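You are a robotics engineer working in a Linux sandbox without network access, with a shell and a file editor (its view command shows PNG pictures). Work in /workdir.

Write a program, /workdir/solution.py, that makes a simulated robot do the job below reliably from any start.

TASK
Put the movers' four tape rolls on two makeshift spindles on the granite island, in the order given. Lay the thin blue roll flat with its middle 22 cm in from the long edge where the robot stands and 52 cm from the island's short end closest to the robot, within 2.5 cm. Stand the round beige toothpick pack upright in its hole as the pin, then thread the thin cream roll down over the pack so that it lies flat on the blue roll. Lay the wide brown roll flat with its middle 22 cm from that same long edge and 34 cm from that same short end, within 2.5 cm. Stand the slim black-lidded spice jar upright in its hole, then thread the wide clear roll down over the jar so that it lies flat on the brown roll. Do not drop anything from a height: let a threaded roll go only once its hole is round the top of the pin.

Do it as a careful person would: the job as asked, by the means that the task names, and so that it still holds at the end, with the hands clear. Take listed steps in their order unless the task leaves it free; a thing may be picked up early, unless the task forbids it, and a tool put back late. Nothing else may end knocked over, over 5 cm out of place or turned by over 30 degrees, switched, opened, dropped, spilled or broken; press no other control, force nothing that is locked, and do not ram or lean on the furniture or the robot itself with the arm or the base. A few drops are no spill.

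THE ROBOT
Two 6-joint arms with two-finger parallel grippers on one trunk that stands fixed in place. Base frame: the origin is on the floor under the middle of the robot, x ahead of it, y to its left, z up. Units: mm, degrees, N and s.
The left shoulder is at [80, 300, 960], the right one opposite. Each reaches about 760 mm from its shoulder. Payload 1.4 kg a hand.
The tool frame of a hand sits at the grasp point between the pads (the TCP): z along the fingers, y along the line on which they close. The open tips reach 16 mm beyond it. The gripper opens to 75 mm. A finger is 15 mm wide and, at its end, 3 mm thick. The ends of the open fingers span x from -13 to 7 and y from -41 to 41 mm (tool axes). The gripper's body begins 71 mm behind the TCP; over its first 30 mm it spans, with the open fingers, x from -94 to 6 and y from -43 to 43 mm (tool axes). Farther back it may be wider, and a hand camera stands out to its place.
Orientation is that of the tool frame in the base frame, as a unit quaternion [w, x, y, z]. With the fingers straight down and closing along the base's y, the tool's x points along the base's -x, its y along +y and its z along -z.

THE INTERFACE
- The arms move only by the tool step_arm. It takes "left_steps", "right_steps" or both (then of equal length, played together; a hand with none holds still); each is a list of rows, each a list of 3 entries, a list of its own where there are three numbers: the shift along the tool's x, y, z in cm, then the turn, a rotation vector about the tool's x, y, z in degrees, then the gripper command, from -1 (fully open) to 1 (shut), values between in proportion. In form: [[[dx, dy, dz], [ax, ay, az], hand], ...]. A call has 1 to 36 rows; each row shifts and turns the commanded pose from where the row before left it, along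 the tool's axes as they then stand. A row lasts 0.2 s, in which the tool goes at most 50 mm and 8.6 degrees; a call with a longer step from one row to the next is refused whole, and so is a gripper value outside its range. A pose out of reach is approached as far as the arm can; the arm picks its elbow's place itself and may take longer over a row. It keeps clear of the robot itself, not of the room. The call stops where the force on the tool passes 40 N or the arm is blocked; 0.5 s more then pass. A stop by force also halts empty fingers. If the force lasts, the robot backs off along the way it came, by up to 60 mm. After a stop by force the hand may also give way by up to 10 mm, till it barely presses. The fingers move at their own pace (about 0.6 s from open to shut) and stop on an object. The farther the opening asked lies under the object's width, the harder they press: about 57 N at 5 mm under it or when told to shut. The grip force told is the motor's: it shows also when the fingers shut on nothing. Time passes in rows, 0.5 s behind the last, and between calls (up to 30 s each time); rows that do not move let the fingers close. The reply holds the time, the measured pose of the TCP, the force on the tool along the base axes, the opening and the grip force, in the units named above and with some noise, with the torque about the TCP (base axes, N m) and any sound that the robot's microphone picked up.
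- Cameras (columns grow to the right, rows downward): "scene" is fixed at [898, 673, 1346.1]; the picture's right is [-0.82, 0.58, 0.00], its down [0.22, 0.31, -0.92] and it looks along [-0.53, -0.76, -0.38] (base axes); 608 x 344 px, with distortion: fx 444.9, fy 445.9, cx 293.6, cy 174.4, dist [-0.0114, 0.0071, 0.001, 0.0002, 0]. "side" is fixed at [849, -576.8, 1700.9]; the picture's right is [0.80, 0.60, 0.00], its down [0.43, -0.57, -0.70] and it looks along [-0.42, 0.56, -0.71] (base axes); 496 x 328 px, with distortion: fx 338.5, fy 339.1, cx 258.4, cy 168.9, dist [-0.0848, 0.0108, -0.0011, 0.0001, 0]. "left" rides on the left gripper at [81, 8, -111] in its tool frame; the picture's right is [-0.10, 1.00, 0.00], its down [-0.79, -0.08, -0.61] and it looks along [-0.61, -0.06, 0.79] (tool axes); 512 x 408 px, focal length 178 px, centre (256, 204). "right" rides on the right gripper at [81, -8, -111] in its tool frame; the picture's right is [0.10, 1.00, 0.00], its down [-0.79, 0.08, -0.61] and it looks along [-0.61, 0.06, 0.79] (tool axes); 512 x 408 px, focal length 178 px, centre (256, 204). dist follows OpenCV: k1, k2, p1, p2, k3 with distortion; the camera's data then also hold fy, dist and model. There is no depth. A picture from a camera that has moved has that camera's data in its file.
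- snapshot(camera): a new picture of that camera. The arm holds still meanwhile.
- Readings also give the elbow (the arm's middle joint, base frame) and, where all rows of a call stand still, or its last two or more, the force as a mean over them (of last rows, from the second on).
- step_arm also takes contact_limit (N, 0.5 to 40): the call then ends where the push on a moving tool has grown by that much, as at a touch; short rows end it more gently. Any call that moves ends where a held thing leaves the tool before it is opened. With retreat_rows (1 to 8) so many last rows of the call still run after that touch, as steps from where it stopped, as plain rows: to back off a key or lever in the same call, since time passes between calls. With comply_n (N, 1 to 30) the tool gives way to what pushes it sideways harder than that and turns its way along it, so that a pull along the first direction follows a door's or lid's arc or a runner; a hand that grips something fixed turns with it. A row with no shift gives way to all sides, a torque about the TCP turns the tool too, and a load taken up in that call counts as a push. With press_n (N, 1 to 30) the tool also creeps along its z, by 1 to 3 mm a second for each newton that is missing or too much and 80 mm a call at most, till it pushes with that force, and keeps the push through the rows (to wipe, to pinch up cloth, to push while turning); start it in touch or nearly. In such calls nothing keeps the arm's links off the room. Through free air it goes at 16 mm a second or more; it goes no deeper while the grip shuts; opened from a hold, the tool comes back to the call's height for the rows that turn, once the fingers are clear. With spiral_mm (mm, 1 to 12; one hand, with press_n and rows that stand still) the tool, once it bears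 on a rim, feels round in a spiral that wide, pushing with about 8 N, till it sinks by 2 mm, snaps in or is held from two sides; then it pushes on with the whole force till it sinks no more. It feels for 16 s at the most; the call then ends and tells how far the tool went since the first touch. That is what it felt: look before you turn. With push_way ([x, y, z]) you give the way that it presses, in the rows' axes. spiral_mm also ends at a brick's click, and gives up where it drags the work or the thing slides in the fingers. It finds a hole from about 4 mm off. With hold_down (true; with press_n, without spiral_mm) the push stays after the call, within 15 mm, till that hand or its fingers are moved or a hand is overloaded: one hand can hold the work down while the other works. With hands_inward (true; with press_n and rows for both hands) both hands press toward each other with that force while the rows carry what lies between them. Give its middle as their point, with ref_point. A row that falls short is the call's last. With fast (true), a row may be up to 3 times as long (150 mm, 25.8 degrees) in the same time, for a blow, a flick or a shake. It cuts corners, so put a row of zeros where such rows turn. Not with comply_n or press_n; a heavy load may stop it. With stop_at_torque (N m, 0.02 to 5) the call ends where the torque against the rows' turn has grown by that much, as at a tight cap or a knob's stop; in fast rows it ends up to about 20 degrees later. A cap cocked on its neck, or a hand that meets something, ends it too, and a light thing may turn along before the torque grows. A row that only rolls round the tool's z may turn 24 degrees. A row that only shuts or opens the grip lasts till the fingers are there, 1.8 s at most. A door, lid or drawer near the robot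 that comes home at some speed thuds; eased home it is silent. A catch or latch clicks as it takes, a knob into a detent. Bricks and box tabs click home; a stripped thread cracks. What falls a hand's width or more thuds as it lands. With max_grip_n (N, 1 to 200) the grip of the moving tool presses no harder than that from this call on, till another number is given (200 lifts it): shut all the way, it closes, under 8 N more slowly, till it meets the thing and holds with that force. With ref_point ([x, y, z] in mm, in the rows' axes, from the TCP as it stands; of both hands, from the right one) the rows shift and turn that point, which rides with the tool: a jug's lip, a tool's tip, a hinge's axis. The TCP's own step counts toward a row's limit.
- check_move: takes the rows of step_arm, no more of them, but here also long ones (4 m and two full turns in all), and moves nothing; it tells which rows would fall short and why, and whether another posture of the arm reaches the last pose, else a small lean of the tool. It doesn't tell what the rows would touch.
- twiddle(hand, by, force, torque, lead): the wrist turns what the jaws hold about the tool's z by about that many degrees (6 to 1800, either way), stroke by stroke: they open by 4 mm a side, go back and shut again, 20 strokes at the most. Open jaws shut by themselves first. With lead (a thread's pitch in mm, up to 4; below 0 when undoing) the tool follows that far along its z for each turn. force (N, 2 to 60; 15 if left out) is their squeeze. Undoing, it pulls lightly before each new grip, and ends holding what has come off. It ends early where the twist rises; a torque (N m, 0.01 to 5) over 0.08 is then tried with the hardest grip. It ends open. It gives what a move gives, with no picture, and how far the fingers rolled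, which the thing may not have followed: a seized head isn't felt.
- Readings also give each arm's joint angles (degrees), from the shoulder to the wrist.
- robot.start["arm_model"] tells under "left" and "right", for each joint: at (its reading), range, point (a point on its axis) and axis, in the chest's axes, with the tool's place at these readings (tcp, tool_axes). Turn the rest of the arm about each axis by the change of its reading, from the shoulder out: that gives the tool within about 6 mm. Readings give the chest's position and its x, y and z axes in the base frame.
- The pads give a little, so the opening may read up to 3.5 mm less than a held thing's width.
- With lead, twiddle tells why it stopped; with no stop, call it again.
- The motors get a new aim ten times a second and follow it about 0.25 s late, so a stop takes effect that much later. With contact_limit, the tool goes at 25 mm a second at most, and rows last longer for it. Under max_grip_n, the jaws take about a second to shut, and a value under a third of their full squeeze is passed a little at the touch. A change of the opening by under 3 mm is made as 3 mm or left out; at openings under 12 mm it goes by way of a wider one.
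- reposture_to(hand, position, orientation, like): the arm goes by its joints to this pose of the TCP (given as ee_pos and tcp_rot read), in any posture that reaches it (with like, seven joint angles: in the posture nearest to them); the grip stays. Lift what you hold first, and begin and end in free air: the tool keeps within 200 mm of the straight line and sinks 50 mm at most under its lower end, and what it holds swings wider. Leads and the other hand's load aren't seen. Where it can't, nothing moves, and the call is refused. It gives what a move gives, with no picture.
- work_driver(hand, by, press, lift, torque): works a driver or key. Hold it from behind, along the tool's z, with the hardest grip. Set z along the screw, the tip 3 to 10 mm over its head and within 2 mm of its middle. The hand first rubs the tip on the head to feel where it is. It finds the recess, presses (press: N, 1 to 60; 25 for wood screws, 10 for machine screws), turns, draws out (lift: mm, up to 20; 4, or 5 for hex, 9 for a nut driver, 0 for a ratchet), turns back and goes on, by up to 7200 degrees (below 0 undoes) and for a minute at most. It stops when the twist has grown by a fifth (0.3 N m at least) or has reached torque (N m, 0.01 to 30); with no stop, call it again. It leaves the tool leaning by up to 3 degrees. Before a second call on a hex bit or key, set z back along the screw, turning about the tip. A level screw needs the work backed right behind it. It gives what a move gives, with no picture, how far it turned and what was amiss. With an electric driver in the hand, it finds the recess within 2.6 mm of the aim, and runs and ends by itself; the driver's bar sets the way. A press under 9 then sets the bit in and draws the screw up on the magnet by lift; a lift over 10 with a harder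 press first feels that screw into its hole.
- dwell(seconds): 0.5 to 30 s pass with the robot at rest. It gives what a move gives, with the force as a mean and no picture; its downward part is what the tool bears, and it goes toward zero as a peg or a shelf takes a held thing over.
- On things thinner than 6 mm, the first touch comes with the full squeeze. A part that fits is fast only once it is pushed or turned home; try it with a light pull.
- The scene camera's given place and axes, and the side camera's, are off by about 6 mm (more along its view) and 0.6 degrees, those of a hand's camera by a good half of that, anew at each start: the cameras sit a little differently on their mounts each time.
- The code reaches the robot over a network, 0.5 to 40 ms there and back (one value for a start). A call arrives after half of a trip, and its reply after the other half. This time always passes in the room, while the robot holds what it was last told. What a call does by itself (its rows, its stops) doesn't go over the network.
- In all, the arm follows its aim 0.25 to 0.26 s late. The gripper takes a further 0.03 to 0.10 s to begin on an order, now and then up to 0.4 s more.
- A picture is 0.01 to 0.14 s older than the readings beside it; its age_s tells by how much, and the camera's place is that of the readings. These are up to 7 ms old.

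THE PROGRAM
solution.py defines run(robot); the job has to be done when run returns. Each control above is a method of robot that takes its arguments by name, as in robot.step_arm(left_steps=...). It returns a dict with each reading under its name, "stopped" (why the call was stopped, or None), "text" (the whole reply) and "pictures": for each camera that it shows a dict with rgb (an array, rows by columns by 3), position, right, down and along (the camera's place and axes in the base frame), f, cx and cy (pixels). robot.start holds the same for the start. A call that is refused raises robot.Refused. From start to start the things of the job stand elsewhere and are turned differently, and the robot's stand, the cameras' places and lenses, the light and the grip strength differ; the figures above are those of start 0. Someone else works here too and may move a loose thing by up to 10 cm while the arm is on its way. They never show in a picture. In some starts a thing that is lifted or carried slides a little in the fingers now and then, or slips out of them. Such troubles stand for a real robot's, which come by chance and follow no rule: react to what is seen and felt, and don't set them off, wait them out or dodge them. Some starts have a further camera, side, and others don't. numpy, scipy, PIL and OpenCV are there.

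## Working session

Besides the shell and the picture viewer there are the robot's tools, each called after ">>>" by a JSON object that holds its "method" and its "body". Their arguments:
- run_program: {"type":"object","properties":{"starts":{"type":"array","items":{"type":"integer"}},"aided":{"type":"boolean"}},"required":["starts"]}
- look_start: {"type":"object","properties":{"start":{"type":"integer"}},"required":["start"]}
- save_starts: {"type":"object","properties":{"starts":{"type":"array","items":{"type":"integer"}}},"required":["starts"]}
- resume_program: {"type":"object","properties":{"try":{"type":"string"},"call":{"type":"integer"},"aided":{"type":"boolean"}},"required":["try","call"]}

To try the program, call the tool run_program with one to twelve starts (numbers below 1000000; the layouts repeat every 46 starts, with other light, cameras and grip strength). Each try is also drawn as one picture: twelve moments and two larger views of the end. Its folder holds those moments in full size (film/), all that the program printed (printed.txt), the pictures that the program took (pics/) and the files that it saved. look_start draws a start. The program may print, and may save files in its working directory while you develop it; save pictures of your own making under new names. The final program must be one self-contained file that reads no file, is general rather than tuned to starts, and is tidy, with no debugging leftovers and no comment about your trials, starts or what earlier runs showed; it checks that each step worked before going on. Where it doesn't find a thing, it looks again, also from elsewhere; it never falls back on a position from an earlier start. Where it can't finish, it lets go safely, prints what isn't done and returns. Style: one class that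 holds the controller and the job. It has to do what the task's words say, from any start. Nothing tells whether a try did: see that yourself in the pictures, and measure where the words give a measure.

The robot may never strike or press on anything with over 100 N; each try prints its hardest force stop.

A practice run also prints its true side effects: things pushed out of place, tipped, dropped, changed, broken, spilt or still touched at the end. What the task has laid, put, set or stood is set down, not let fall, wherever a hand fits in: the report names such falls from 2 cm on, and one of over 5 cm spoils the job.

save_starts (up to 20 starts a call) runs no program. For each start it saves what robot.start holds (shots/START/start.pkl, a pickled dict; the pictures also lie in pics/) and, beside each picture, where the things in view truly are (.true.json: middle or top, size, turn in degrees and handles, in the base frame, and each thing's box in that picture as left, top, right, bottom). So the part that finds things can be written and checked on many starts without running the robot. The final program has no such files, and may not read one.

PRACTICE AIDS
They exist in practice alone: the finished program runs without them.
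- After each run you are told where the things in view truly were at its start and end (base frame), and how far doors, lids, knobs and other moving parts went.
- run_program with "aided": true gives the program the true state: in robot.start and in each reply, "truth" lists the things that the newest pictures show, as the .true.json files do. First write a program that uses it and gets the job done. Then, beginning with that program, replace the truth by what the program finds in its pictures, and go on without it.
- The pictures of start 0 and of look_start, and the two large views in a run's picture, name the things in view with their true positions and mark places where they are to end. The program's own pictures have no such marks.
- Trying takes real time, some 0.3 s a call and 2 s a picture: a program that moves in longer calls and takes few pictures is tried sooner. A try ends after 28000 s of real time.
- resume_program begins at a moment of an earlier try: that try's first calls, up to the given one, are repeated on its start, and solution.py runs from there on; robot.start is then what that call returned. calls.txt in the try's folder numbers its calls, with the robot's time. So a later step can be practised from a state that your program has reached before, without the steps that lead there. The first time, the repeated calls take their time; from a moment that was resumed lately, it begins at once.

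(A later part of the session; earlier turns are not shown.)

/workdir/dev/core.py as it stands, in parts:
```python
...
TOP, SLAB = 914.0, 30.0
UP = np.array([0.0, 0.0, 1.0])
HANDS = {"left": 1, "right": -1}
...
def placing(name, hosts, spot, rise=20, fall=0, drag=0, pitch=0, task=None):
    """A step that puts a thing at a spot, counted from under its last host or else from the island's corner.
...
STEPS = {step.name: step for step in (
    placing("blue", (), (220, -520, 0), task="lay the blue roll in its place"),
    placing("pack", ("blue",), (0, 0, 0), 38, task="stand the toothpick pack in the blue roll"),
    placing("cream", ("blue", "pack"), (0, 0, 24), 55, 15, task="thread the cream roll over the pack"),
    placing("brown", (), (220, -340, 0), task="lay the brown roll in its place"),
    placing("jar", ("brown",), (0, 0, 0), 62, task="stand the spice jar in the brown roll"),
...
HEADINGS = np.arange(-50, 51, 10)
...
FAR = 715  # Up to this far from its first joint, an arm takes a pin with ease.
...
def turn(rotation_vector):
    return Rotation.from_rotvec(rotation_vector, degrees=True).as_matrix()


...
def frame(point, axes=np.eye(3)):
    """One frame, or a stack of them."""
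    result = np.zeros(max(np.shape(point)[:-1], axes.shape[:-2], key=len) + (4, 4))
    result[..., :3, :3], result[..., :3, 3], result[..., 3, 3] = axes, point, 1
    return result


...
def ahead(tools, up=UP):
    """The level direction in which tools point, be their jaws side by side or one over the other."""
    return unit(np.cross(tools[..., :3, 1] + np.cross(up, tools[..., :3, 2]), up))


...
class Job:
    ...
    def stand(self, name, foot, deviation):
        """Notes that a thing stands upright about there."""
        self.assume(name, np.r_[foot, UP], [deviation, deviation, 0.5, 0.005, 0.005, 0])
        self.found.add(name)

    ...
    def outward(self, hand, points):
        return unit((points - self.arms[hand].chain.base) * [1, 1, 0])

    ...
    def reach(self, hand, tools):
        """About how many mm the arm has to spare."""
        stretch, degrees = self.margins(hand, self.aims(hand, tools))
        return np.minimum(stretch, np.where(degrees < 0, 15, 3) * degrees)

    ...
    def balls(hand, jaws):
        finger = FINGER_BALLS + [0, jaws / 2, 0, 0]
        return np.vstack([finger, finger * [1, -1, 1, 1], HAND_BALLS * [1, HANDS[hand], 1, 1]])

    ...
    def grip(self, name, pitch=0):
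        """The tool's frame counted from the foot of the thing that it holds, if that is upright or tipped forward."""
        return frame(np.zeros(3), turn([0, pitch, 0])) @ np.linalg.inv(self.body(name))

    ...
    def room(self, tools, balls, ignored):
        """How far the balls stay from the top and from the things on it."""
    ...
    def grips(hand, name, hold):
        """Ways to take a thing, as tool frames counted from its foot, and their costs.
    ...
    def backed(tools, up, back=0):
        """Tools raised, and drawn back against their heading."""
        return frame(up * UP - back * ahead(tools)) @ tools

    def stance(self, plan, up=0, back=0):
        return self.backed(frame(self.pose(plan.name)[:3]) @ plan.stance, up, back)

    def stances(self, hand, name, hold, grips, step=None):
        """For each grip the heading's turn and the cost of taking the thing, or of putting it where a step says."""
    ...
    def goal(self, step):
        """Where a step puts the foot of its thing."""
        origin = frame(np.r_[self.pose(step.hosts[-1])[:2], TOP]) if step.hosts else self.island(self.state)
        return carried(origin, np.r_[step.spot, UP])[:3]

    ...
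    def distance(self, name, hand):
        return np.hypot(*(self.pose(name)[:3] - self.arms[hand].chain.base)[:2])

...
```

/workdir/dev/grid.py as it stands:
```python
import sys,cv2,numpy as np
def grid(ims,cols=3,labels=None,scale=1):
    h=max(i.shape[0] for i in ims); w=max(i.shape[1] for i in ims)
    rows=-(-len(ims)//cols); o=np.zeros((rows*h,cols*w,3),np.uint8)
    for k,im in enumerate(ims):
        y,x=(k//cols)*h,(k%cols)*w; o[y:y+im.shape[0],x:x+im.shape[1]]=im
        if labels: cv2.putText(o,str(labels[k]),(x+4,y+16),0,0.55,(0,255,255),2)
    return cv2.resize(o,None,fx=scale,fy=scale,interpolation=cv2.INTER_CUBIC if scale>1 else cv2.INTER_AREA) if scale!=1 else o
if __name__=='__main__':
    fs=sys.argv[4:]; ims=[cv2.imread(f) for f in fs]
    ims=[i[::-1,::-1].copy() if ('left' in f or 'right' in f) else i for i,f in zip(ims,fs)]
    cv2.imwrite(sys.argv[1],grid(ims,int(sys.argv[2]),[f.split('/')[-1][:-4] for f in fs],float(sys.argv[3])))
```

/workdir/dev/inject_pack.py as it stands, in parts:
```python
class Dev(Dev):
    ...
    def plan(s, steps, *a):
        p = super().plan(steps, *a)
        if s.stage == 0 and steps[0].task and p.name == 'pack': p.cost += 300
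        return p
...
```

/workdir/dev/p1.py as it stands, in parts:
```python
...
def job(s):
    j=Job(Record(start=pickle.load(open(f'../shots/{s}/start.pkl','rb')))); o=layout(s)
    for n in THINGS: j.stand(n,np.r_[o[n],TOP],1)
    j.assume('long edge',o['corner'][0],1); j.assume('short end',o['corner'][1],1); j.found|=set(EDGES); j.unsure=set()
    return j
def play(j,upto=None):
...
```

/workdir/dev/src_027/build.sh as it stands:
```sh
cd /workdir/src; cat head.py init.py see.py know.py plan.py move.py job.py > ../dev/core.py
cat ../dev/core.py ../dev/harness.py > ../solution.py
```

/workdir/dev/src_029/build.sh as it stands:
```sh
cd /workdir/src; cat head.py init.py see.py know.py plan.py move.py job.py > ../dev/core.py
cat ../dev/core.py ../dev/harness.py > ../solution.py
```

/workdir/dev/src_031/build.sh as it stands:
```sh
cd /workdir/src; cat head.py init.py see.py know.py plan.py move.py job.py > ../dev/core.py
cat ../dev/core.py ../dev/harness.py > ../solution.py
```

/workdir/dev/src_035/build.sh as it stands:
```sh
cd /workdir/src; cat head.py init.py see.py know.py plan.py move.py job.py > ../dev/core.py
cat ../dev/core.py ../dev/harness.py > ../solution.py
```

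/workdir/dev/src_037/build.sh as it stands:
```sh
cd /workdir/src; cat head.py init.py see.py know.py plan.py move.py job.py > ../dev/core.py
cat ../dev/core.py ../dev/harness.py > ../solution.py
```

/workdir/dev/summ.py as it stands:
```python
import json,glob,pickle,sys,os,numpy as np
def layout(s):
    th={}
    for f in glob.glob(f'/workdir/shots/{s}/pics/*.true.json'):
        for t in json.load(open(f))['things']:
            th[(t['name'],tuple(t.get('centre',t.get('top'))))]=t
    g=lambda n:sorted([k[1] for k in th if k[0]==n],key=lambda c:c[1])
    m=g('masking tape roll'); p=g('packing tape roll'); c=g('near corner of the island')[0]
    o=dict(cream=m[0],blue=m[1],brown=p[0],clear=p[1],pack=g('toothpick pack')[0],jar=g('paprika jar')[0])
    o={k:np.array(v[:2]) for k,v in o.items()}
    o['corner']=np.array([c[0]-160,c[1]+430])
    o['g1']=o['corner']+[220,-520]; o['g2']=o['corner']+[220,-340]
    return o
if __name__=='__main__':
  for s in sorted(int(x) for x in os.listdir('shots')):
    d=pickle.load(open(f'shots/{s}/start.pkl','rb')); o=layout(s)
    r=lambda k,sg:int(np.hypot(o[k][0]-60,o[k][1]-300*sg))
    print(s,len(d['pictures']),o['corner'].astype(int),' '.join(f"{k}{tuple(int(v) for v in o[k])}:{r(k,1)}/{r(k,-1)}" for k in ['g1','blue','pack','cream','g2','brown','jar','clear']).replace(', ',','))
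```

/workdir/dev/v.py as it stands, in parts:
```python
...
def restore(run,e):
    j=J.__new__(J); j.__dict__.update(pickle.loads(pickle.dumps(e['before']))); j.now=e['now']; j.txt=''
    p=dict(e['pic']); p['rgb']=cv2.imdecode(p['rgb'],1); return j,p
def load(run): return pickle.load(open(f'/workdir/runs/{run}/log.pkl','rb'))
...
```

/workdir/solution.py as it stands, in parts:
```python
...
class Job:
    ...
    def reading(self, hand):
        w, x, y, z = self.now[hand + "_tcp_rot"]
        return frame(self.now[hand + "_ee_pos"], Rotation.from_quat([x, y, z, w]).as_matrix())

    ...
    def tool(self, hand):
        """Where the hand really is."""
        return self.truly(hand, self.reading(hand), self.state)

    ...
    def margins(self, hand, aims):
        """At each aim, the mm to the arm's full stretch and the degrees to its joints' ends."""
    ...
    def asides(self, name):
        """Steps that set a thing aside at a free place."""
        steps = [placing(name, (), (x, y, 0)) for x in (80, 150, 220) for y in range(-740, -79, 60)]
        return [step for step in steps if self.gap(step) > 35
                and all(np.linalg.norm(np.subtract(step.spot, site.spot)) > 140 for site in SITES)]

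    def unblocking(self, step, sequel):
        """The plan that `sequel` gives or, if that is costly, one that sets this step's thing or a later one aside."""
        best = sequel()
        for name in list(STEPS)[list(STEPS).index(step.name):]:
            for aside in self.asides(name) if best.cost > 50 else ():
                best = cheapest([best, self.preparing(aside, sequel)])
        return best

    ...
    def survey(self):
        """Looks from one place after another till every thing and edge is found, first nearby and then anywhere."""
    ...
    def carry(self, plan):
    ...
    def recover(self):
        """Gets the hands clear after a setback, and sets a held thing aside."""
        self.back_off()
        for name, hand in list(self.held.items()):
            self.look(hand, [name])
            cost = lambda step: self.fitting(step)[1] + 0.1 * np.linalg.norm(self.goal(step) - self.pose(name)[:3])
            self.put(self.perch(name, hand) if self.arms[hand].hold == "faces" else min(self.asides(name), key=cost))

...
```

View /workdir/view/a.png

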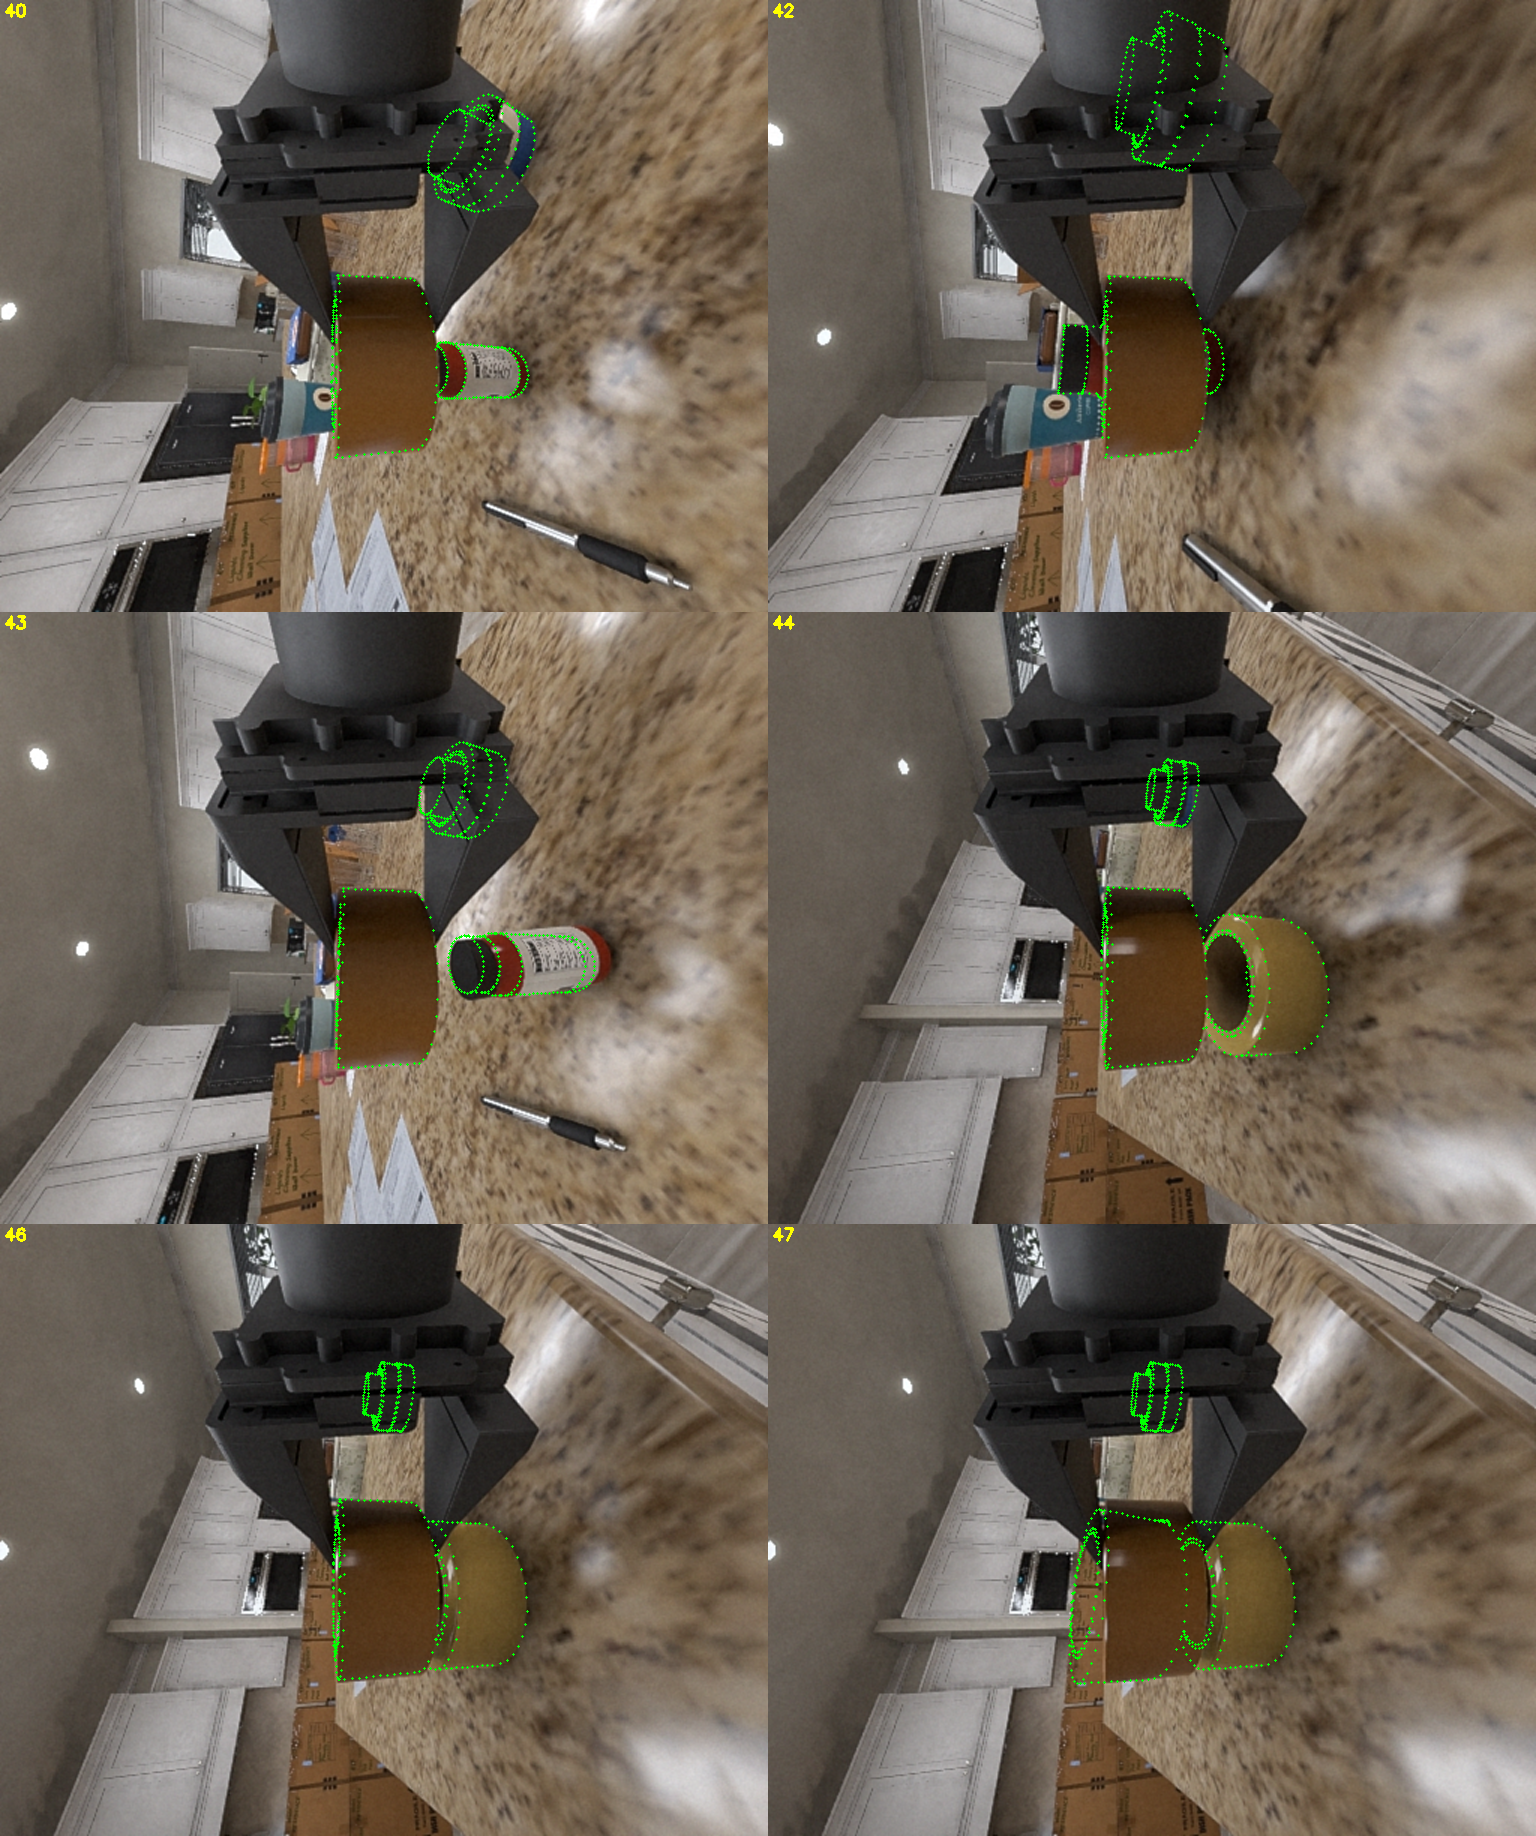

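```bash
cd /workdir/dev; export OMP_NUM_THREADS=1; python v.py 039_start38 41 56 57 63; python - <<'E'
from v import *
L=load('039_start38')
for i in (41,55,56,57,59,62,63,64,65):
    print(i,[(t['name'][:7],t.get('centre'),t.get('tilt')) for t in L[i]['truth'] if 'centre' in t and t['name'][:4] in('pack','papr','toot')], L[i]['now']['left_ee_pos'])
for i in (41,54,56):
    j,p=restore('',L[i]); j.state=L[i]['after']
    d=j.distance('jar','left'); noose=placing('brown',('jar',),26*UP,92,drag=d-FAR+35,pitch=8)
    g=j.grip('brown',8)[None]; foot=j.goal(noose); o=j.outward('left',foot)
    turns=turn((np.degrees(np.arctan2(o[1],o[0]))+HEADINGS)[:,None]*UP)
    path=np.stack([j.backed(frame(foot,turns)[:,None]@g,*off) for off in ((97,0),(0,0),(0,noose.drag))])
    print(i,g[0,:3,3],np.degrees(np.arccos(-g[0,2,2])));print(j.reach('left',path)[...,0]);print(j.room(path,j.balls('left',48),['brown'])[...,0])
E
python -c "
import cv2
a=cv2.imread('/workdir/view/a.png'); cv2.imwrite('/workdir/view/a.png',cv2.resize(a,None,fx=.75,fy=.75,interpolation=cv2.INTER_AREA))"
```

```text
41 carry:1164  brown:0.48/0.30 clear:0.72/0.54 jar:0.24/0.55 cream- blue- pack- {'brown': (array([  2.9, -16.3,  52.6,  -3.1,  98.1, -19.1]), array([ 541.9,  303.4, 1008.2,   -7.6,   -3. ,   99.6]))}
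56 lower:1195<hook:1150  brown:0.54/0.30 cream:0.44/0.59 jar:0.51/0.56 blue- pack- clear- {'brown': (array([  0.1, -14.5,  59.3,   5.1,  96.2, -21. ]), array([ 770.1,  -16.3, 1027.6,   11. ,   -6.4,   97.8]))}
57 lower:1203<hook:1150  brown:0.62/0.38 jar:0.26/0.50 blue- cream- clear- pack- {'brown': (array([ -0.6, -15.7,  60.1,   5.7,  95.8, -17.7]), array([774.1, -18.5, 963.2,  10.6,  -9.4,  96.6]))}
63 lower:1203<put:1211  brown:0.32/0.20! clear:0.59/0.53 jar:0.09/0.14! blue- cream- pack- brown:0.50/0.28 jar?- {'brown': (array([ -8.8, -21.6,  64.4,   0.1,  86.9, -14.5]), array([551. , 298.7, 962.8,  10.1,   7.6,  87.2]))}
41 [('toothpi', [605.0, -91.0, 947.0], 0), ('packing', [545.0, 303.0, 1026.0], 0), ('paprika', [767.0, -13.0, 964.0], 0), ('packing', [569.0, 306.0, 938.0], 0)] [490.5, 301.1, 1040.9]
55 [('toothpi', [605.0, -91.0, 947.0], 0), ('packing', [755.0, 2.0, 1059.0], 16), ('paprika', [767.0, -13.0, 964.0], 0), ('packing', [571.0, 306.0, 938.0], 0)] [712.7, 18.3, 1089.5]
56 [('toothpi', [605.0, -91.0, 947.0], 0), ('packing', [767.0, -13.0, 1049.0], 13), ('paprika', [767.0, -13.0, 964.0], 0), ('packing', [571.0, 306.0, 938.0], 0)] [723.4, 3.9, 1076.9]
57 [('toothpi', [605.0, -91.0, 947.0], 0), ('packing', [768.0, -13.0, 988.0], 12), ('paprika', [767.0, -13.0, 964.0], 0), ('packing', [571.0, 306.0, 938.0], 0)] [722.5, 4.1, 1012.5]
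59 [('toothpi', [605.0, -91.0, 947.0], 0), ('packing', [768.0, -13.0, 988.0], 12), ('paprika', [767.0, -13.0, 964.0], 0), ('packing', [571.0, 306.0, 938.0], 0)] [722.5, 4.1, 1012.5]
62 [('toothpi', [605.0, -91.0, 947.0], 0), ('packing', [539.0, 305.0, 1010.0], 2), ('paprika', [766.0, -12.0, 964.0], 0), ('packing', [571.0, 306.0, 938.0], 0)] [487.9, 295.3, 1024.2]
63 [('toothpi', [605.0, -91.0, 947.0], 0), ('packing', [540.0, 307.0, 994.0], 9), ('paprika', [766.0, -12.0, 964.0], 0), ('packing', [571.0, 306.0, 938.0], 0)] [493.7, 287.7, 1009.4]
64 [('toothpi', [605.0, -91.0, 947.0], 0), ('packing', [540.0, 307.0, 994.0], 9), ('paprika', [766.0, -12.0, 964.0], 0), ('packing', [571.0, 306.0, 938.0], 0)] [493.7, 287.7, 1009.4]
65 [('toothpi', [605.0, -91.0, 947.0], 0), ('packing', [536.0, 312.0, 990.0], 4), ('paprika', [766.0, -12.0, 964.0], 0), ('packing', [571.0, 306.0, 938.0], 0)] [486.5, 298.6, 1003.1]
41 [-43.1 -11.3  32.4] 71.11377406450863
[[ -27.5   -7.3    3.9    6.1   -0.5  -15.4  -37.7  -66.5 -101.3 -142.5 -193.5]
 [  -0.8   19.5   30.8   32.9   25.9   10.4  -12.6  -42.1  -77.4 -118.7 -169.5]
 [   8.2   34.    52.3   67.    80.3   93.7   78.9   41.1   -7.   -66.5 -143.7]]
[[ 28.9  28.9  28.9  28.9  28.9  28.9  28.9  28.9  28.9  28.9  28.9]
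 [ -2.1  -2.1  -2.1  -2.1  -8.1 -19.4 -30.6 -18.2 -14.7 -10.8  -2.1]
 [ 25.4  25.4  25.4  25.4  25.4  25.4  -3.7 -25.4 -32.6 -47.6 -32.6]]
54 [-48.4 -11.   29.9] 70.18842820742736
[[ -26.4   -6.     5.1    7.1   -0.   -15.7  -39.   -69.  -105.3 -148.7 -202.9]
 [   0.7   21.3   32.5   34.3   26.8   10.6  -13.4  -44.2  -81.  -124.5 -178.5]
 [   1.3   27.6   46.7   62.4   76.7   91.4   77.6   38.4  -11.7  -74.  -154.3]]
[[ 30.4  30.4  30.4  30.4  30.4  30.4  30.4  30.4  30.4  30.4  30.4]
 [  2.6   2.6   2.6   2.6  -9.4 -19.7 -33.8 -22.5 -19.4 -13.3  -1.1]
 [ 23.2  23.2  23.2  23.2  23.2  23.2   0.5 -28.4 -34.4 -42.6 -34.8]]
56 [-49.1 -13.3  34. ] 69.87152923419741
[[ -22.    -2.9    6.9    7.3   -1.4  -18.5  -43.2  -74.6 -112.3 -157.5 -214.5]
 [   6.4   25.7   35.5   35.8   26.6    8.8  -16.7  -48.8  -87.  -132.4 -189.3]
 [ -30.9   18.9   37.5   52.9   67.3   82.2   73.9   33.   -18.8  -83.8 -167.3]]
[[ 34.2  34.2  34.2  34.2  34.2  34.2  34.2  34.2  34.2  34.2  34.2]
 [  3.9   3.9   3.9   3.9 -10.3 -22.7 -32.7 -22.5 -20.8  -9.6   2.2]
 [ 26.8  26.8  26.8  26.8  26.8  26.8   0.5 -26.9 -31.2 -41.6 -31.2]]
```

View /workdir/view/a.png

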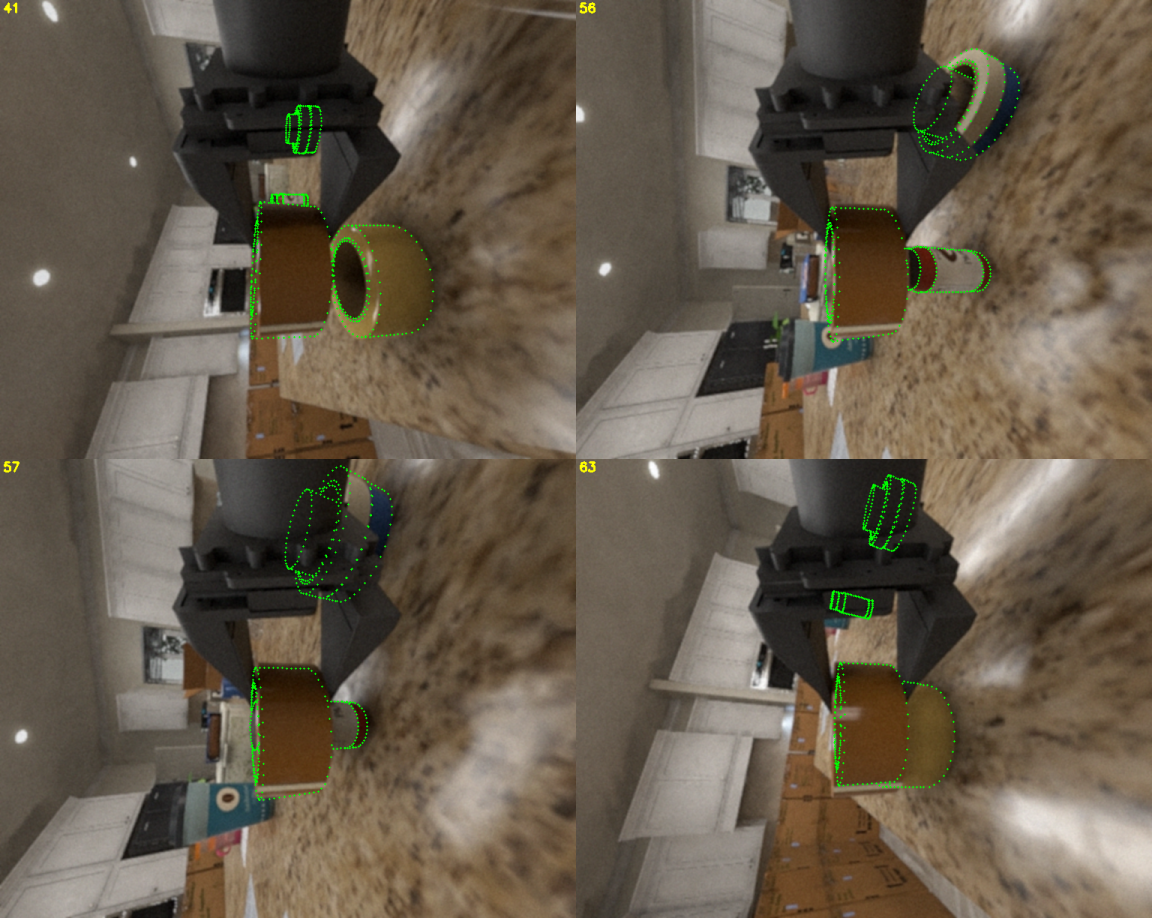

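```bash
cd /workdir; for d in runs/0[23]*; do s=${d##*start}; l=$((s%46)); case $l in 7|14|15|16|17|23|24|34) [ -f $d/notes.txt ] && awk -v d="${d#runs/} L$l" '/^PICK/{j=($2=="jar")} j&&/PICK|CLOSE|Setback/{sub(/ to .*/,""); sub(/ off [^a]*/," "); printf "%s | %s\n", d, substr($0,1,90)}' $d/notes.txt;; esac; done | tail -70; cd dev; OMP_NUM_THREADS=1 python - <<'E'
from p1 import *
for s in (17,23,38,41,7,15):
    j=job(s); play(j,'brown')
    for variant in ('start','site','none'):
        if variant=='site': j.stand('brown',j.goal(STEPS['brown']),1)
        if variant=='none': j.found-={'brown','clear'}
        for hand in HANDS:
            if j.distance('jar',hand)>785: continue
            g,own=j.grips(hand,'jar','body'); t,c=j.stances(hand,'jar','body',g); b=(c+own).argmin()
            p=Record(name='jar',stance=frame(np.zeros(3),t[b])@g[b]); st=j.stance(p)
            print(s,variant,hand,round(j.distance('jar',hand)),'cost',round((c+own)[b]),'tilt',round(np.degrees(np.arccos(-st[2,2]))),'z',round(st[2,3]-TOP),'reach',j.reach(hand,st).round(),'room',j.room(st,j.balls(hand,75),['jar']).round(), 'head',round(np.degrees(np.arctan2(*ahead(st)[1::-1])-np.arctan2(*j.outward(hand,st[:3,3])[1::-1]))))
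E
```

```text
023_start61 L15 | Setback: the jar is out of reach or hemmed in
023_start63 L17 | PICK jar left cost 48 tilt 82 at [814.3 260.  914.1]
023_start63 L17 |   CLOSE past 9.7 plan 91.9 82.0 true 91.2 82.7
023_start7 L7 | PICK jar left cost 196 tilt 88 at [832.8 267.  914.3]
023_start7 L7 | Setback: the fingers do not get round the jar
023_start7 L7 | PICK jar left cost 289 tilt 88 at [834.4 266.2 914.2]
023_start7 L7 | Setback: the fingers do not get round the jar
023_start7 L7 | PICK jar left cost 286 tilt 86 at [834.5 266.2 914.2]
023_start7 L7 | Setback: the fingers do not get round the jar
023_start7 L7 | PICK jar left cost 307 tilt 88 at [834.7 266.3 914.2]
023_start7 L7 |   CLOSE past -14.5 plan 95.9 88.0 true 98.5 88.1
023_start7 L7 | Setback: the fingers have not caught the jar
023_start7 L7 | PICK jar left cost 270 tilt 88 at [835.5 266.6 914.2]
023_start7 L7 | Setback: the fingers do not get round the jar
023_start7 L7 | PICK jar left cost 322 tilt 90 at [835.6 266.9 914.2]
023_start7 L7 | Setback: the fingers do not get round the jar
026_start116 L24 | PICK jar left cost 36 tilt 82 at [746.9  43.9 914.1]
026_start116 L24 |   CLOSE past 9.9 plan 91.9 82.0 true 92.1 82.2
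028_start7 L7 | PICK jar left cost 17 tilt 78 at [767.4 232.3 914.1]
028_start7 L7 |   CLOSE past 12.6 plan 91.2 78.0 true 92.9 78.4
029_start15 L15 | PICK jar left cost 20 tilt 80 at [758.  161.7 914.1]
029_start15 L15 |   CLOSE past 13.1 plan 91.6 80.0 true 93.0 79.8
029_start17 L17 | PICK jar left cost 49 tilt 82 at [815.1 258.7 914. ]
029_start17 L17 |   CLOSE past 15.3 plan 91.9 82.0 true 89.7 82.9
029_start53 L7 | PICK jar left cost 16 tilt 78 at [767.1 303.1 914. ]
029_start53 L7 |   CLOSE past 13.2 plan 91.2 78.0 true 91.4 78.2
029_start61 L15 | PICK jar left cost 17 tilt 78 at [751.1 160.2 914.1]
029_start61 L15 |   CLOSE past 13.6 plan 91.2 78.0 true 91.0 78.8
030_start155 L17 | PICK jar left cost 14 tilt 68 at [748.5 271.8 914. ]
030_start155 L17 |   CLOSE past 14.6 plan 89.6 68.0 true 88.7 68.7
030_start162 L24 | PICK jar left cost 38 tilt 82 at [745.1  41.9 914.1]
030_start162 L24 |   CLOSE past 10.0 plan 91.9 82.0 true 91.7 82.7
031_start162 L24 | PICK jar left cost 37 tilt 82 at [746.1  41.6 914.1]
031_start162 L24 |   CLOSE past 10.0 plan 91.9 82.0 true 91.7 82.7
031_start200 L16 | PICK jar left cost 28 tilt 80 at [758.2  89.3 914.8]
031_start200 L16 |   CLOSE past 16.3 plan 91.6 80.0 true 92.4 80.7
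031_start208 L24 | PICK jar left cost 41 tilt 82 at [747.2  39.6 914.1]
031_start208 L24 |   CLOSE past 9.3 plan 91.9 82.0 true 89.3 82.1
032_start17 L17 | PICK jar left cost 14 tilt 68 at [752.3 273.6 914. ]
032_start17 L17 |   CLOSE past 16.7 plan 89.6 68.0 true 89.6 68.6
034_start107 L15 | PICK jar left cost 21 tilt 80 at [755.9 158.6 914.1]
034_start107 L15 |   CLOSE past 11.7 plan 91.6 80.0 true 91.4 80.8
034_start109 L17 | PICK jar left cost 49 tilt 82 at [814.2 257.7 914. ]
034_start109 L17 |   CLOSE past 10.8 plan 91.9 82.0 true 88.7 82.8
034_start153 L15 | PICK jar left cost 19 tilt 80 at [756.7 166.3 914.1]
034_start153 L15 |   CLOSE past 15.5 plan 91.6 80.0 true 93.5 81.0
034_start99 L7 | PICK jar left cost 16 tilt 76 at [764.3 308.4 914. ]
034_start99 L7 |   CLOSE past 13.6 plan 90.9 76.0 true 92.5 76.3
035_start145 L7 | PICK jar left cost 16 tilt 76 at [766.4 309.7 914.1]
035_start145 L7 |   CLOSE past 12.0 plan 90.9 76.0 true 91.5 76.8
035_start191 L7 | PICK jar left cost 16 tilt 76 at [766.  311.6 914.1]
035_start191 L7 |   CLOSE past 13.6 plan 90.9 76.0 true 92.0 76.3
035_start199 L15 | PICK jar left cost 21 tilt 80 at [757.4 158.4 914.1]
035_start199 L15 |   CLOSE past 14.6 plan 91.6 80.0 true 91.5 81.0
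035_start237 L7 | PICK jar left cost 16 tilt 78 at [768.5 308.9 914.1]
035_start237 L7 |   CLOSE past 15.7 plan 91.2 78.0 true 92.3 78.5
035_start245 L15 | PICK jar left cost 21 tilt 80 at [758.2 162.7 914.1]
035_start245 L15 |   CLOSE past 12.4 plan 91.6 80.0 true 90.2 80.4
035_start283 L7 | PICK jar left cost 16 tilt 78 at [769.2 308.9 914.1]
035_start283 L7 |   CLOSE past 16.9 plan 91.2 78.0 true 92.8 78.6
036_start290 L14 | PICK jar left cost 27 tilt 80 at [786.9 174.8 914.3]
036_start290 L14 |   CLOSE past 16.0 plan 91.6 80.0 true 92.8 80.7
036_start292 L16 | PICK jar left cost 27 tilt 80 at [756.   86.3 914.8]
036_start292 L16 |   CLOSE past 15.2 plan 91.6 80.0 true 93.3 80.5
039_start15 L15 | PICK jar left cost 23 tilt 80 at [760.4 165.8 914.2]
039_start15 L15 |   CLOSE past 7.1 plan 91.6 80.0 true 91.3 78.8
039_start15 L15 | PICK jar left cost 24 tilt 80 at [714.  176.7 911.9]
039_start15 L15 |   CLOSE past 13.9 plan 91.6 80.0 true 88.5 80.8
039_start7 L7 | PICK jar left cost 16 tilt 78 at [767.2 309.4 914.1]
039_start7 L7 |   CLOSE past 12.6 plan 90.9 76.0 true 91.1 76.5
17 start left 752 cost 174 tilt 86 z 93 reach -17.0 room 6.0 head -30
17 site left 752 cost 174 tilt 86 z 93 reach -17.0 room 6.0 head -30
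17 none left 752 cost 40 tilt 84 z 92 reach 6.0 room 10.0 head 0
23 start left 755 cost 90 tilt 86 z 93 reach -5.0 room 6.0 head -20
23 start right 773 cost 127 tilt 86 z 93 reach -11.0 room 6.0 head 0
23 site left 755 cost 90 tilt 86 z 93 reach -5.0 room 6.0 head -20
23 site right 773 cost 127 tilt 86 z 93 reach -11.0 room 6.0 head 0
23 none left 755 cost 44 tilt 86 z 93 reach 7.0 room 6.0 head 0
23 none right 773 cost 127 tilt 86 z 93 reach -11.0 room 6.0 head 0
38 start left 773 cost 130 tilt 86 z 93 reach -11.0 room 6.0 head 0
38 start right 763 cost 259 tilt 88 z 96 reach -25.0 room 5.0 head -30
38 site left 773 cost 221 tilt 86 z 93 reach -24.0 room 6.0 head 20
38 site right 763 cost 259 tilt 88 z 96 reach -25.0 room 5.0 head -30
38 none left 773 cost 130 tilt 86 z 93 reach -11.0 room 6.0 head 0
38 none right 763 cost 259 tilt 88 z 96 reach -25.0 room 5.0 head -30
41 start left 766 cost 81 tilt 86 z 93 reach -4.0 room 6.0 head 0
41 site left 766 cost 165 tilt 86 z 93 reach -16.0 room 6.0 head -20
41 none left 766 cost 81 tilt 86 z 93 reach -4.0 room 6.0 head 0
7 start left 770 cost 318 tilt 90 z 99 reach -29.0 room 4.0 head -30
7 site left 770 cost 193 tilt 86 z 93 reach -20.0 room 6.0 head 20
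7 none left 770 cost 105 tilt 86 z 93 reach -8.0 room 6.0 head 0
15 start left 771 cost 204 tilt 86 z 93 reach -21.0 room 6.0 head -20
15 site left 771 cost 204 tilt 86 z 93 reach -21.0 room 6.0 head -20
15 none left 771 cost 115 tilt 86 z 93 reach -9.0 room 6.0 head 0
```

```bash
cd /workdir; cat dev/inject_pack.py | head -30; cat > dev/inject_far.py <<'E'


class Dev(Dev):
    def work(s):
        for _ in range(6):
            try:
                s.survey()
                if min(s.distance('jar', h) for h in HANDS) < 735: break
                aside = min(s.asides('jar'), key=lambda a: s.plan([a]).cost)
                s.carry(s.unblocking(STEPS['brown'], lambda: s.plan([aside])))
            except RuntimeError as t:
                print('Setback:', t); s.setbacks.append(str(t)); s.recover()
    def close_in(s, p):
        try: return super().close_in(p)
        finally:
            f = ahead(p.stance); d = [f, np.cross(UP, f), UP] @ (s.tool(p.hand) - s.stance(p))[:3, 3]
            print('  REPLY close', p.name, d, 'margin', s.margins(p.hand, s.arms[p.hand].aim)[0].round(1), s.margins(p.hand, s.reading(p.hand))[0].round(1), 'H', s.state[s.part[p.hand]])
E
sh src/build.sh; cat dev/inject_far.py >> solution.py
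```

```text
class Dev(Dev):
    stage = 0
    def approach(s, step):
        global FAR
        FAR = 660 if step.name == 'pack' and s.stage == 0 else 715
        return super().approach(step)
    def plan(s, steps, *a):
        p = super().plan(steps, *a)
        if s.stage == 0 and steps[0].task and p.name == 'pack': p.cost += 300
        return p
    def hook(s, noose):
        s.stage = 2; print('Setback (none) hooking', noose.hosts); super().hook(noose)
```

>>> {"method": "run_program", "body": {"starts": [38,84,130,176,41,87], "aided": true}}

```text
start 38: the program ran to its end; ended at 69 s after 61 calls; force stops 0; side effects: none; picture: runs/040_start38/film.png
truly, at the start (base frame, mm): masking tape roll middle [510.0, -186.0, 926.0], turned -86.0 degrees; near corner of the island top [540.0, 0.0, 914.0], turned -90.0 degrees; toothpick pack middle [700.0, -203.0, 947.0], turned -90.0 degrees; masking tape roll middle [620.0, -313.0, 926.0], turned -90.0 degrees; packing tape roll middle [424.0, 134.0, 938.0], turned 173.0 degrees; paprika jar middle [767.0, -13.0, 964.0], turned -91.0 degrees; packing tape roll middle [569.0, 306.0, 938.0], turned 39.0 degrees; cutlery top drawer middle [599.0, 90.0, 769.0], slid to 0.0 (shut 0.0, open 430.0); toddler drawer middle [597.0, -610.0, 768.0], slid to 0.0 (shut 0.0, open 430.0)
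truly, at the end (base frame, mm): masking tape roll middle [510.0, -186.0, 926.0], turned -86.0 degrees; near corner of the island top [540.0, 0.0, 914.0], turned -90.0 degrees; toothpick pack middle [700.0, -203.0, 947.0], turned -90.0 degrees; masking tape roll middle [620.0, -313.0, 926.0], turned -90.0 degrees; packing tape roll middle [424.0, 134.0, 938.0], turned 173.0 degrees; paprika jar middle [720.0, 7.0, 964.0], turned -91.0 degrees; packing tape roll middle [569.0, 306.0, 938.0], turned 39.0 degrees; drinking glass middle [720.0, -500.0, 969.0], turned -90.0 degrees
truly, parts that move: cutlery top drawer slides from 0 (shut) to 430 (open) mm: 0 at the start, 0 to 0 on the way, 0 at the end; toddler drawer slides from 0 (shut) to 430 (open) mm: 0 at the start, 0 to 0 on the way, 0 at the end
PICK jar left cost 159 t
  REPLY close jar [-18.2  -0.7   2.1] margin 7.7 7.5 H [ -1.    4.8 -19.6  -0.4   3.1   0.4]
Not done: lay the blue roll in its place; stand the toothpick pack in the blue roll; thread the cream roll over the pack; lay the brown roll in its place; stand the spice jar in the brown roll; thread the clear roll over the jar
VERDICT mask(-90,-96,12) mask(20,-223,12) toot(100,-113,33) pack(-176,44,24) pack(-31,216,24) papr(120,-83,50)

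start 84: the program ran to its end; ended at 68 s after 58 calls; force stops 0; side effects: none; picture: runs/040_start84/film.png
truly, at the start (base frame, mm): masking tape roll middle [510.0, -186.0, 926.0], turned -86.0 degrees; near corner of the island top [540.0, 0.0, 914.0], turned -90.0 degrees; toothpick pack middle [700.0, -203.0, 947.0], turned -90.0 degrees; masking tape roll middle [620.0, -313.0, 926.0], turned -90.0 degrees; packing tape roll middle [424.0, 134.0, 938.0], turned 173.0 degrees; paprika jar middle [767.0, -13.0, 964.0], turned -91.0 degrees; packing tape roll middle [569.0, 306.0, 938.0], turned 39.0 degrees; cutlery top drawer middle [599.0, 90.0, 769.0], slid to 0.0 (shut 0.0, open 430.0); toddler drawer middle [597.0, -610.0, 768.0], slid to 0.0 (shut 0.0, open 430.0)
truly, at the end (base frame, mm): masking tape roll middle [510.0, -186.0, 926.0], turned -86.0 degrees; near corner of the island top [540.0, 0.0, 914.0], turned -90.0 degrees; toothpick pack middle [700.0, -203.0, 947.0], turned -90.0 degrees; masking tape roll middle [620.0, -313.0, 926.0], turned -90.0 degrees; packing tape roll middle [424.0, 134.0, 938.0], turned 173.0 degrees; paprika jar middle [718.0, 7.0, 964.0], turned -91.0 degrees; packing tape roll middle [569.0, 306.0, 938.0], turned 39.0 degrees; drinking glass middle [720.0, -500.0, 969.0], turned -90.0 degrees
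truly, parts that move: cutlery top drawer slides from 0 (shut) to 430 (open) mm: 0 at the start, 0 to 0 on the way, 0 at the end; toddler drawer slides from 0 (shut) to 430 (open) mm: 0 at the start, 0 to 0 on the way, 0 at the end
PICK jar left cost 158 t
  REPLY close jar [-18.   -1.3   2. ] margin 7.7 7.2 H [ -0.8   6.3 -19.3  -0.6   2.8   0.5]
Not done: lay the blue roll in its place; stand the toothpick pack in the blue roll; thread the cream roll over the pack; lay the brown roll in its place; stand the spice jar in the brown roll; thread the clear roll over the jar
VERDICT mask(-90,-96,12) mask(20,-223,12) toot(100,-113,33) pack(-176,44,24) pack(-31,216,24) papr(118,-83,50)

start 130: the program ran to its end; ended at 68 s after 60 calls; force stops 0; side effects: none; picture: runs/040_start130/film.png
truly, at the start (base frame, mm): masking tape roll middle [510.0, -186.0, 926.0], turned -86.0 degrees; near corner of the island top [540.0, 0.0, 914.0], turned -90.0 degrees; toothpick pack middle [700.0, -203.0, 947.0], turned -90.0 degrees; masking tape roll middle [620.0, -313.0, 926.0], turned -90.0 degrees; packing tape roll middle [424.0, 134.0, 938.0], turned 173.0 degrees; paprika jar middle [767.0, -13.0, 964.0], turned -91.0 degrees; packing tape roll middle [569.0, 306.0, 938.0], turned 39.0 degrees; cutlery top drawer middle [599.0, 90.0, 769.0], slid to 0.0 (shut 0.0, open 430.0); toddler drawer middle [597.0, -610.0, 768.0], slid to 0.0 (shut 0.0, open 430.0)
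truly, at the end (base frame, mm): masking tape roll middle [510.0, -186.0, 926.0], turned -86.0 degrees; near corner of the island top [540.0, 0.0, 914.0], turned -90.0 degrees; toothpick pack middle [700.0, -203.0, 947.0], turned -90.0 degrees; masking tape roll middle [620.0, -313.0, 926.0], turned -90.0 degrees; packing tape roll middle [424.0, 134.0, 938.0], turned 173.0 degrees; paprika jar middle [719.0, 7.0, 964.0], turned -91.0 degrees; packing tape roll middle [569.0, 306.0, 938.0], turned 39.0 degrees; drinking glass middle [720.0, -500.0, 969.0], turned -90.0 degrees
truly, parts that move: cutlery top drawer slides from 0 (shut) to 430 (open) mm: 0 at the start, 0 to 0 on the way, 0 at the end; toddler drawer slides from 0 (shut) to 430 (open) mm: 0 at the start, 0 to 0 on the way, 0 at the end
PICK jar left cost 166 t
  REPLY close jar [-15.8  -1.2   2. ] margin 7.1 6.1 H [  2.2   5.3 -17.1   0.    2.    0.9]
Not done: lay the blue roll in its place; stand the toothpick pack in the blue roll; thread the cream roll over the pack; lay the brown roll in its place; stand the spice jar in the brown roll; thread the clear roll over the jar
VERDICT mask(-90,-96,12) mask(20,-223,12) toot(100,-113,33) pack(-176,44,24) pack(-31,216,24) papr(119,-83,50)

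start 176: the program ran to its end; ended at 69 s after 60 calls; force stops 0; side effects: none; picture: runs/040_start176/film.png
truly, at the start (base frame, mm): masking tape roll middle [510.0, -186.0, 926.0], turned -86.0 degrees; near corner of the island top [540.0, 0.0, 914.0], turned -90.0 degrees; toothpick pack middle [700.0, -203.0, 947.0], turned -90.0 degrees; masking tape roll middle [620.0, -313.0, 926.0], turned -90.0 degrees; packing tape roll middle [424.0, 134.0, 938.0], turned 173.0 degrees; paprika jar middle [767.0, -13.0, 964.0], turned -91.0 degrees; packing tape roll middle [569.0, 306.0, 938.0], turned 39.0 degrees; cutlery top drawer middle [599.0, 90.0, 769.0], slid to 0.0 (shut 0.0, open 430.0); toddler drawer middle [597.0, -610.0, 768.0], slid to 0.0 (shut 0.0, open 430.0)
truly, at the end (base frame, mm): masking tape roll middle [510.0, -186.0, 926.0], turned -86.0 degrees; near corner of the island top [540.0, 0.0, 914.0], turned -90.0 degrees; toothpick pack middle [700.0, -203.0, 947.0], turned -90.0 degrees; masking tape roll middle [620.0, -313.0, 926.0], turned -90.0 degrees; packing tape roll middle [424.0, 134.0, 938.0], turned 173.0 degrees; paprika jar middle [720.0, 7.0, 964.0], turned -91.0 degrees; packing tape roll middle [569.0, 306.0, 938.0], turned 39.0 degrees; drinking glass middle [720.0, -500.0, 969.0], turned -90.0 degrees
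truly, parts that move: cutlery top drawer slides from 0 (shut) to 430 (open) mm: 0 at the start, 0 to 0 on the way, 0 at the end; toddler drawer slides from 0 (shut) to 430 (open) mm: 0 at the start, 0 to 0 on the way, 0 at the end
PICK jar left cost 146 t
  REPLY close jar [-19.   -0.4  -0.1] margin 7.6 6.9 H [ -0.5   7.7 -19.4  -0.4   2.5   0.6]
Not done: lay the blue roll in its place; stand the toothpick pack in the blue roll; thread the cream roll over the pack; lay the brown roll in its place; stand the spice jar in the brown roll; thread the clear roll over the jar
VERDICT mask(-90,-96,12) mask(20,-223,12) toot(100,-113,33) pack(-176,44,24) pack(-31,216,24) papr(120,-83,50)

start 41: the program ran to its end; ended at 72 s after 63 calls; force stops 0; side effects: none; picture: runs/040_start41/film.png
truly, at the start (base frame, mm): masking tape roll middle [470.0, -131.0, 926.0], turned 78.0 degrees; near corner of the island top [540.0, 0.0, 914.0], turned -90.0 degrees; toothpick pack middle [754.0, -160.0, 947.0], turned -90.0 degrees; masking tape roll middle [674.0, -270.0, 926.0], turned -90.0 degrees; packing tape roll middle [493.0, 110.0, 938.0], turned 78.0 degrees; paprika jar middle [782.0, 45.0, 964.0], turned 8.0 degrees; packing tape roll middle [541.0, 260.0, 938.0], turned 28.0 degrees; cutlery top drawer middle [599.0, 90.0, 769.0], slid to 0.0 (shut 0.0, open 430.0); toddler drawer middle [597.0, -610.0, 768.0], slid to 0.0 (shut 0.0, open 430.0)
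truly, at the end (base frame, mm): masking tape roll middle [470.0, -131.0, 926.0], turned 78.0 degrees; near corner of the island top [540.0, 0.0, 914.0], turned -90.0 degrees; toothpick pack middle [754.0, -160.0, 947.0], turned -90.0 degrees; masking tape roll middle [674.0, -270.0, 926.0], turned -90.0 degrees; packing tape roll middle [493.0, 110.0, 938.0], turned 78.0 degrees; paprika jar middle [732.0, 62.0, 964.0], turned 8.0 degrees; packing tape roll middle [541.0, 260.0, 938.0], turned 28.0 degrees; drinking glass middle [720.0, -500.0, 969.0], turned -90.0 degrees
truly, parts that move: cutlery top drawer slides from 0 (shut) to 430 (open) mm: 0 at the start, 0 to 0 on the way, 0 at the end; toddler drawer slides from 0 (shut) to 430 (open) mm: 0 at the start, 0 to 0 on the way, 0 at the end
PICK jar left cost 134 t
  REPLY close jar [-20.5  -0.9   0.2] margin 7.4 6.1 H [-6.2  2.9 -1.5  1.  -0.2 -4.6]
Not done: lay the blue roll in its place; stand the toothpick pack in the blue roll; thread the cream roll over the pack; lay the brown roll in its place; stand the spice jar in the brown roll; thread the clear roll over the jar
VERDICT mask(-130,-41,12) mask(74,-180,12) toot(154,-70,33) pack(-107,20,24) pack(-59,170,24) papr(132,-28,50)

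start 87: the program ran to its end; ended at 111 s after 84 calls; force stops 0; side effects: spice tipped; picture: runs/040_start87/film.png
truly, at the start (base frame, mm): masking tape roll middle [470.0, -131.0, 926.0], turned 78.0 degrees; near corner of the island top [540.0, 0.0, 914.0], turned -90.0 degrees; toothpick pack middle [754.0, -160.0, 947.0], turned -90.0 degrees; masking tape roll middle [674.0, -270.0, 926.0], turned -90.0 degrees; packing tape roll middle [493.0, 110.0, 938.0], turned 78.0 degrees; paprika jar middle [782.0, 45.0, 964.0], turned 8.0 degrees; packing tape roll middle [541.0, 260.0, 938.0], turned 28.0 degrees; cutlery top drawer middle [599.0, 90.0, 769.0], slid to 0.0 (shut 0.0, open 430.0); toddler drawer middle [597.0, -610.0, 768.0], slid to 0.0 (shut 0.0, open 430.0)
truly, at the end (base frame, mm): masking tape roll middle [470.0, -131.0, 926.0], turned 78.0 degrees; near corner of the island top [540.0, 0.0, 914.0], turned -90.0 degrees; toothpick pack middle [754.0, -160.0, 947.0], turned -90.0 degrees; masking tape roll middle [674.0, -270.0, 926.0], turned -90.0 degrees; packing tape roll middle [493.0, 110.0, 938.0], turned 78.0 degrees; paprika jar middle [844.0, 16.0, 936.0], turned 64.0 degrees; packing tape roll middle [541.0, 260.0, 938.0], turned 28.0 degrees; drinking glass middle [720.0, -500.0, 969.0], turned -90.0 degrees
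truly, parts that move: cutlery top drawer slides from 0 (shut) to 430 (open) mm: 0 at the start, 0 to 0 on the way, 0 at the end; toddler drawer slides from 0 (shut) to 430 (open) mm: 0 at the start, 0 to 0 on the way, 0 at the end
PICK jar left cost 165 t
  REPLY close jar [-23.7  -1.3   1.7] margin 7.5 7.1 H [-5.5  2.7 -2.4  1.3 -0.6 -4.9]
Setback: the fingers have not caught the jar
Stopped: not found: jar
Not done: lay the blue roll in its place; stand the toothpick pack in the blue roll; thread the cream roll over the pack; lay the brown roll in its place; stand the spice jar in the brown roll; thread the clear roll over the jar
VERDICT mask(-130,-41,12) mask(74,-180,12) toot(154,-70,33) pack(-107,20,24) pack(-59,170,24) papr(244,-74,22)t90
```

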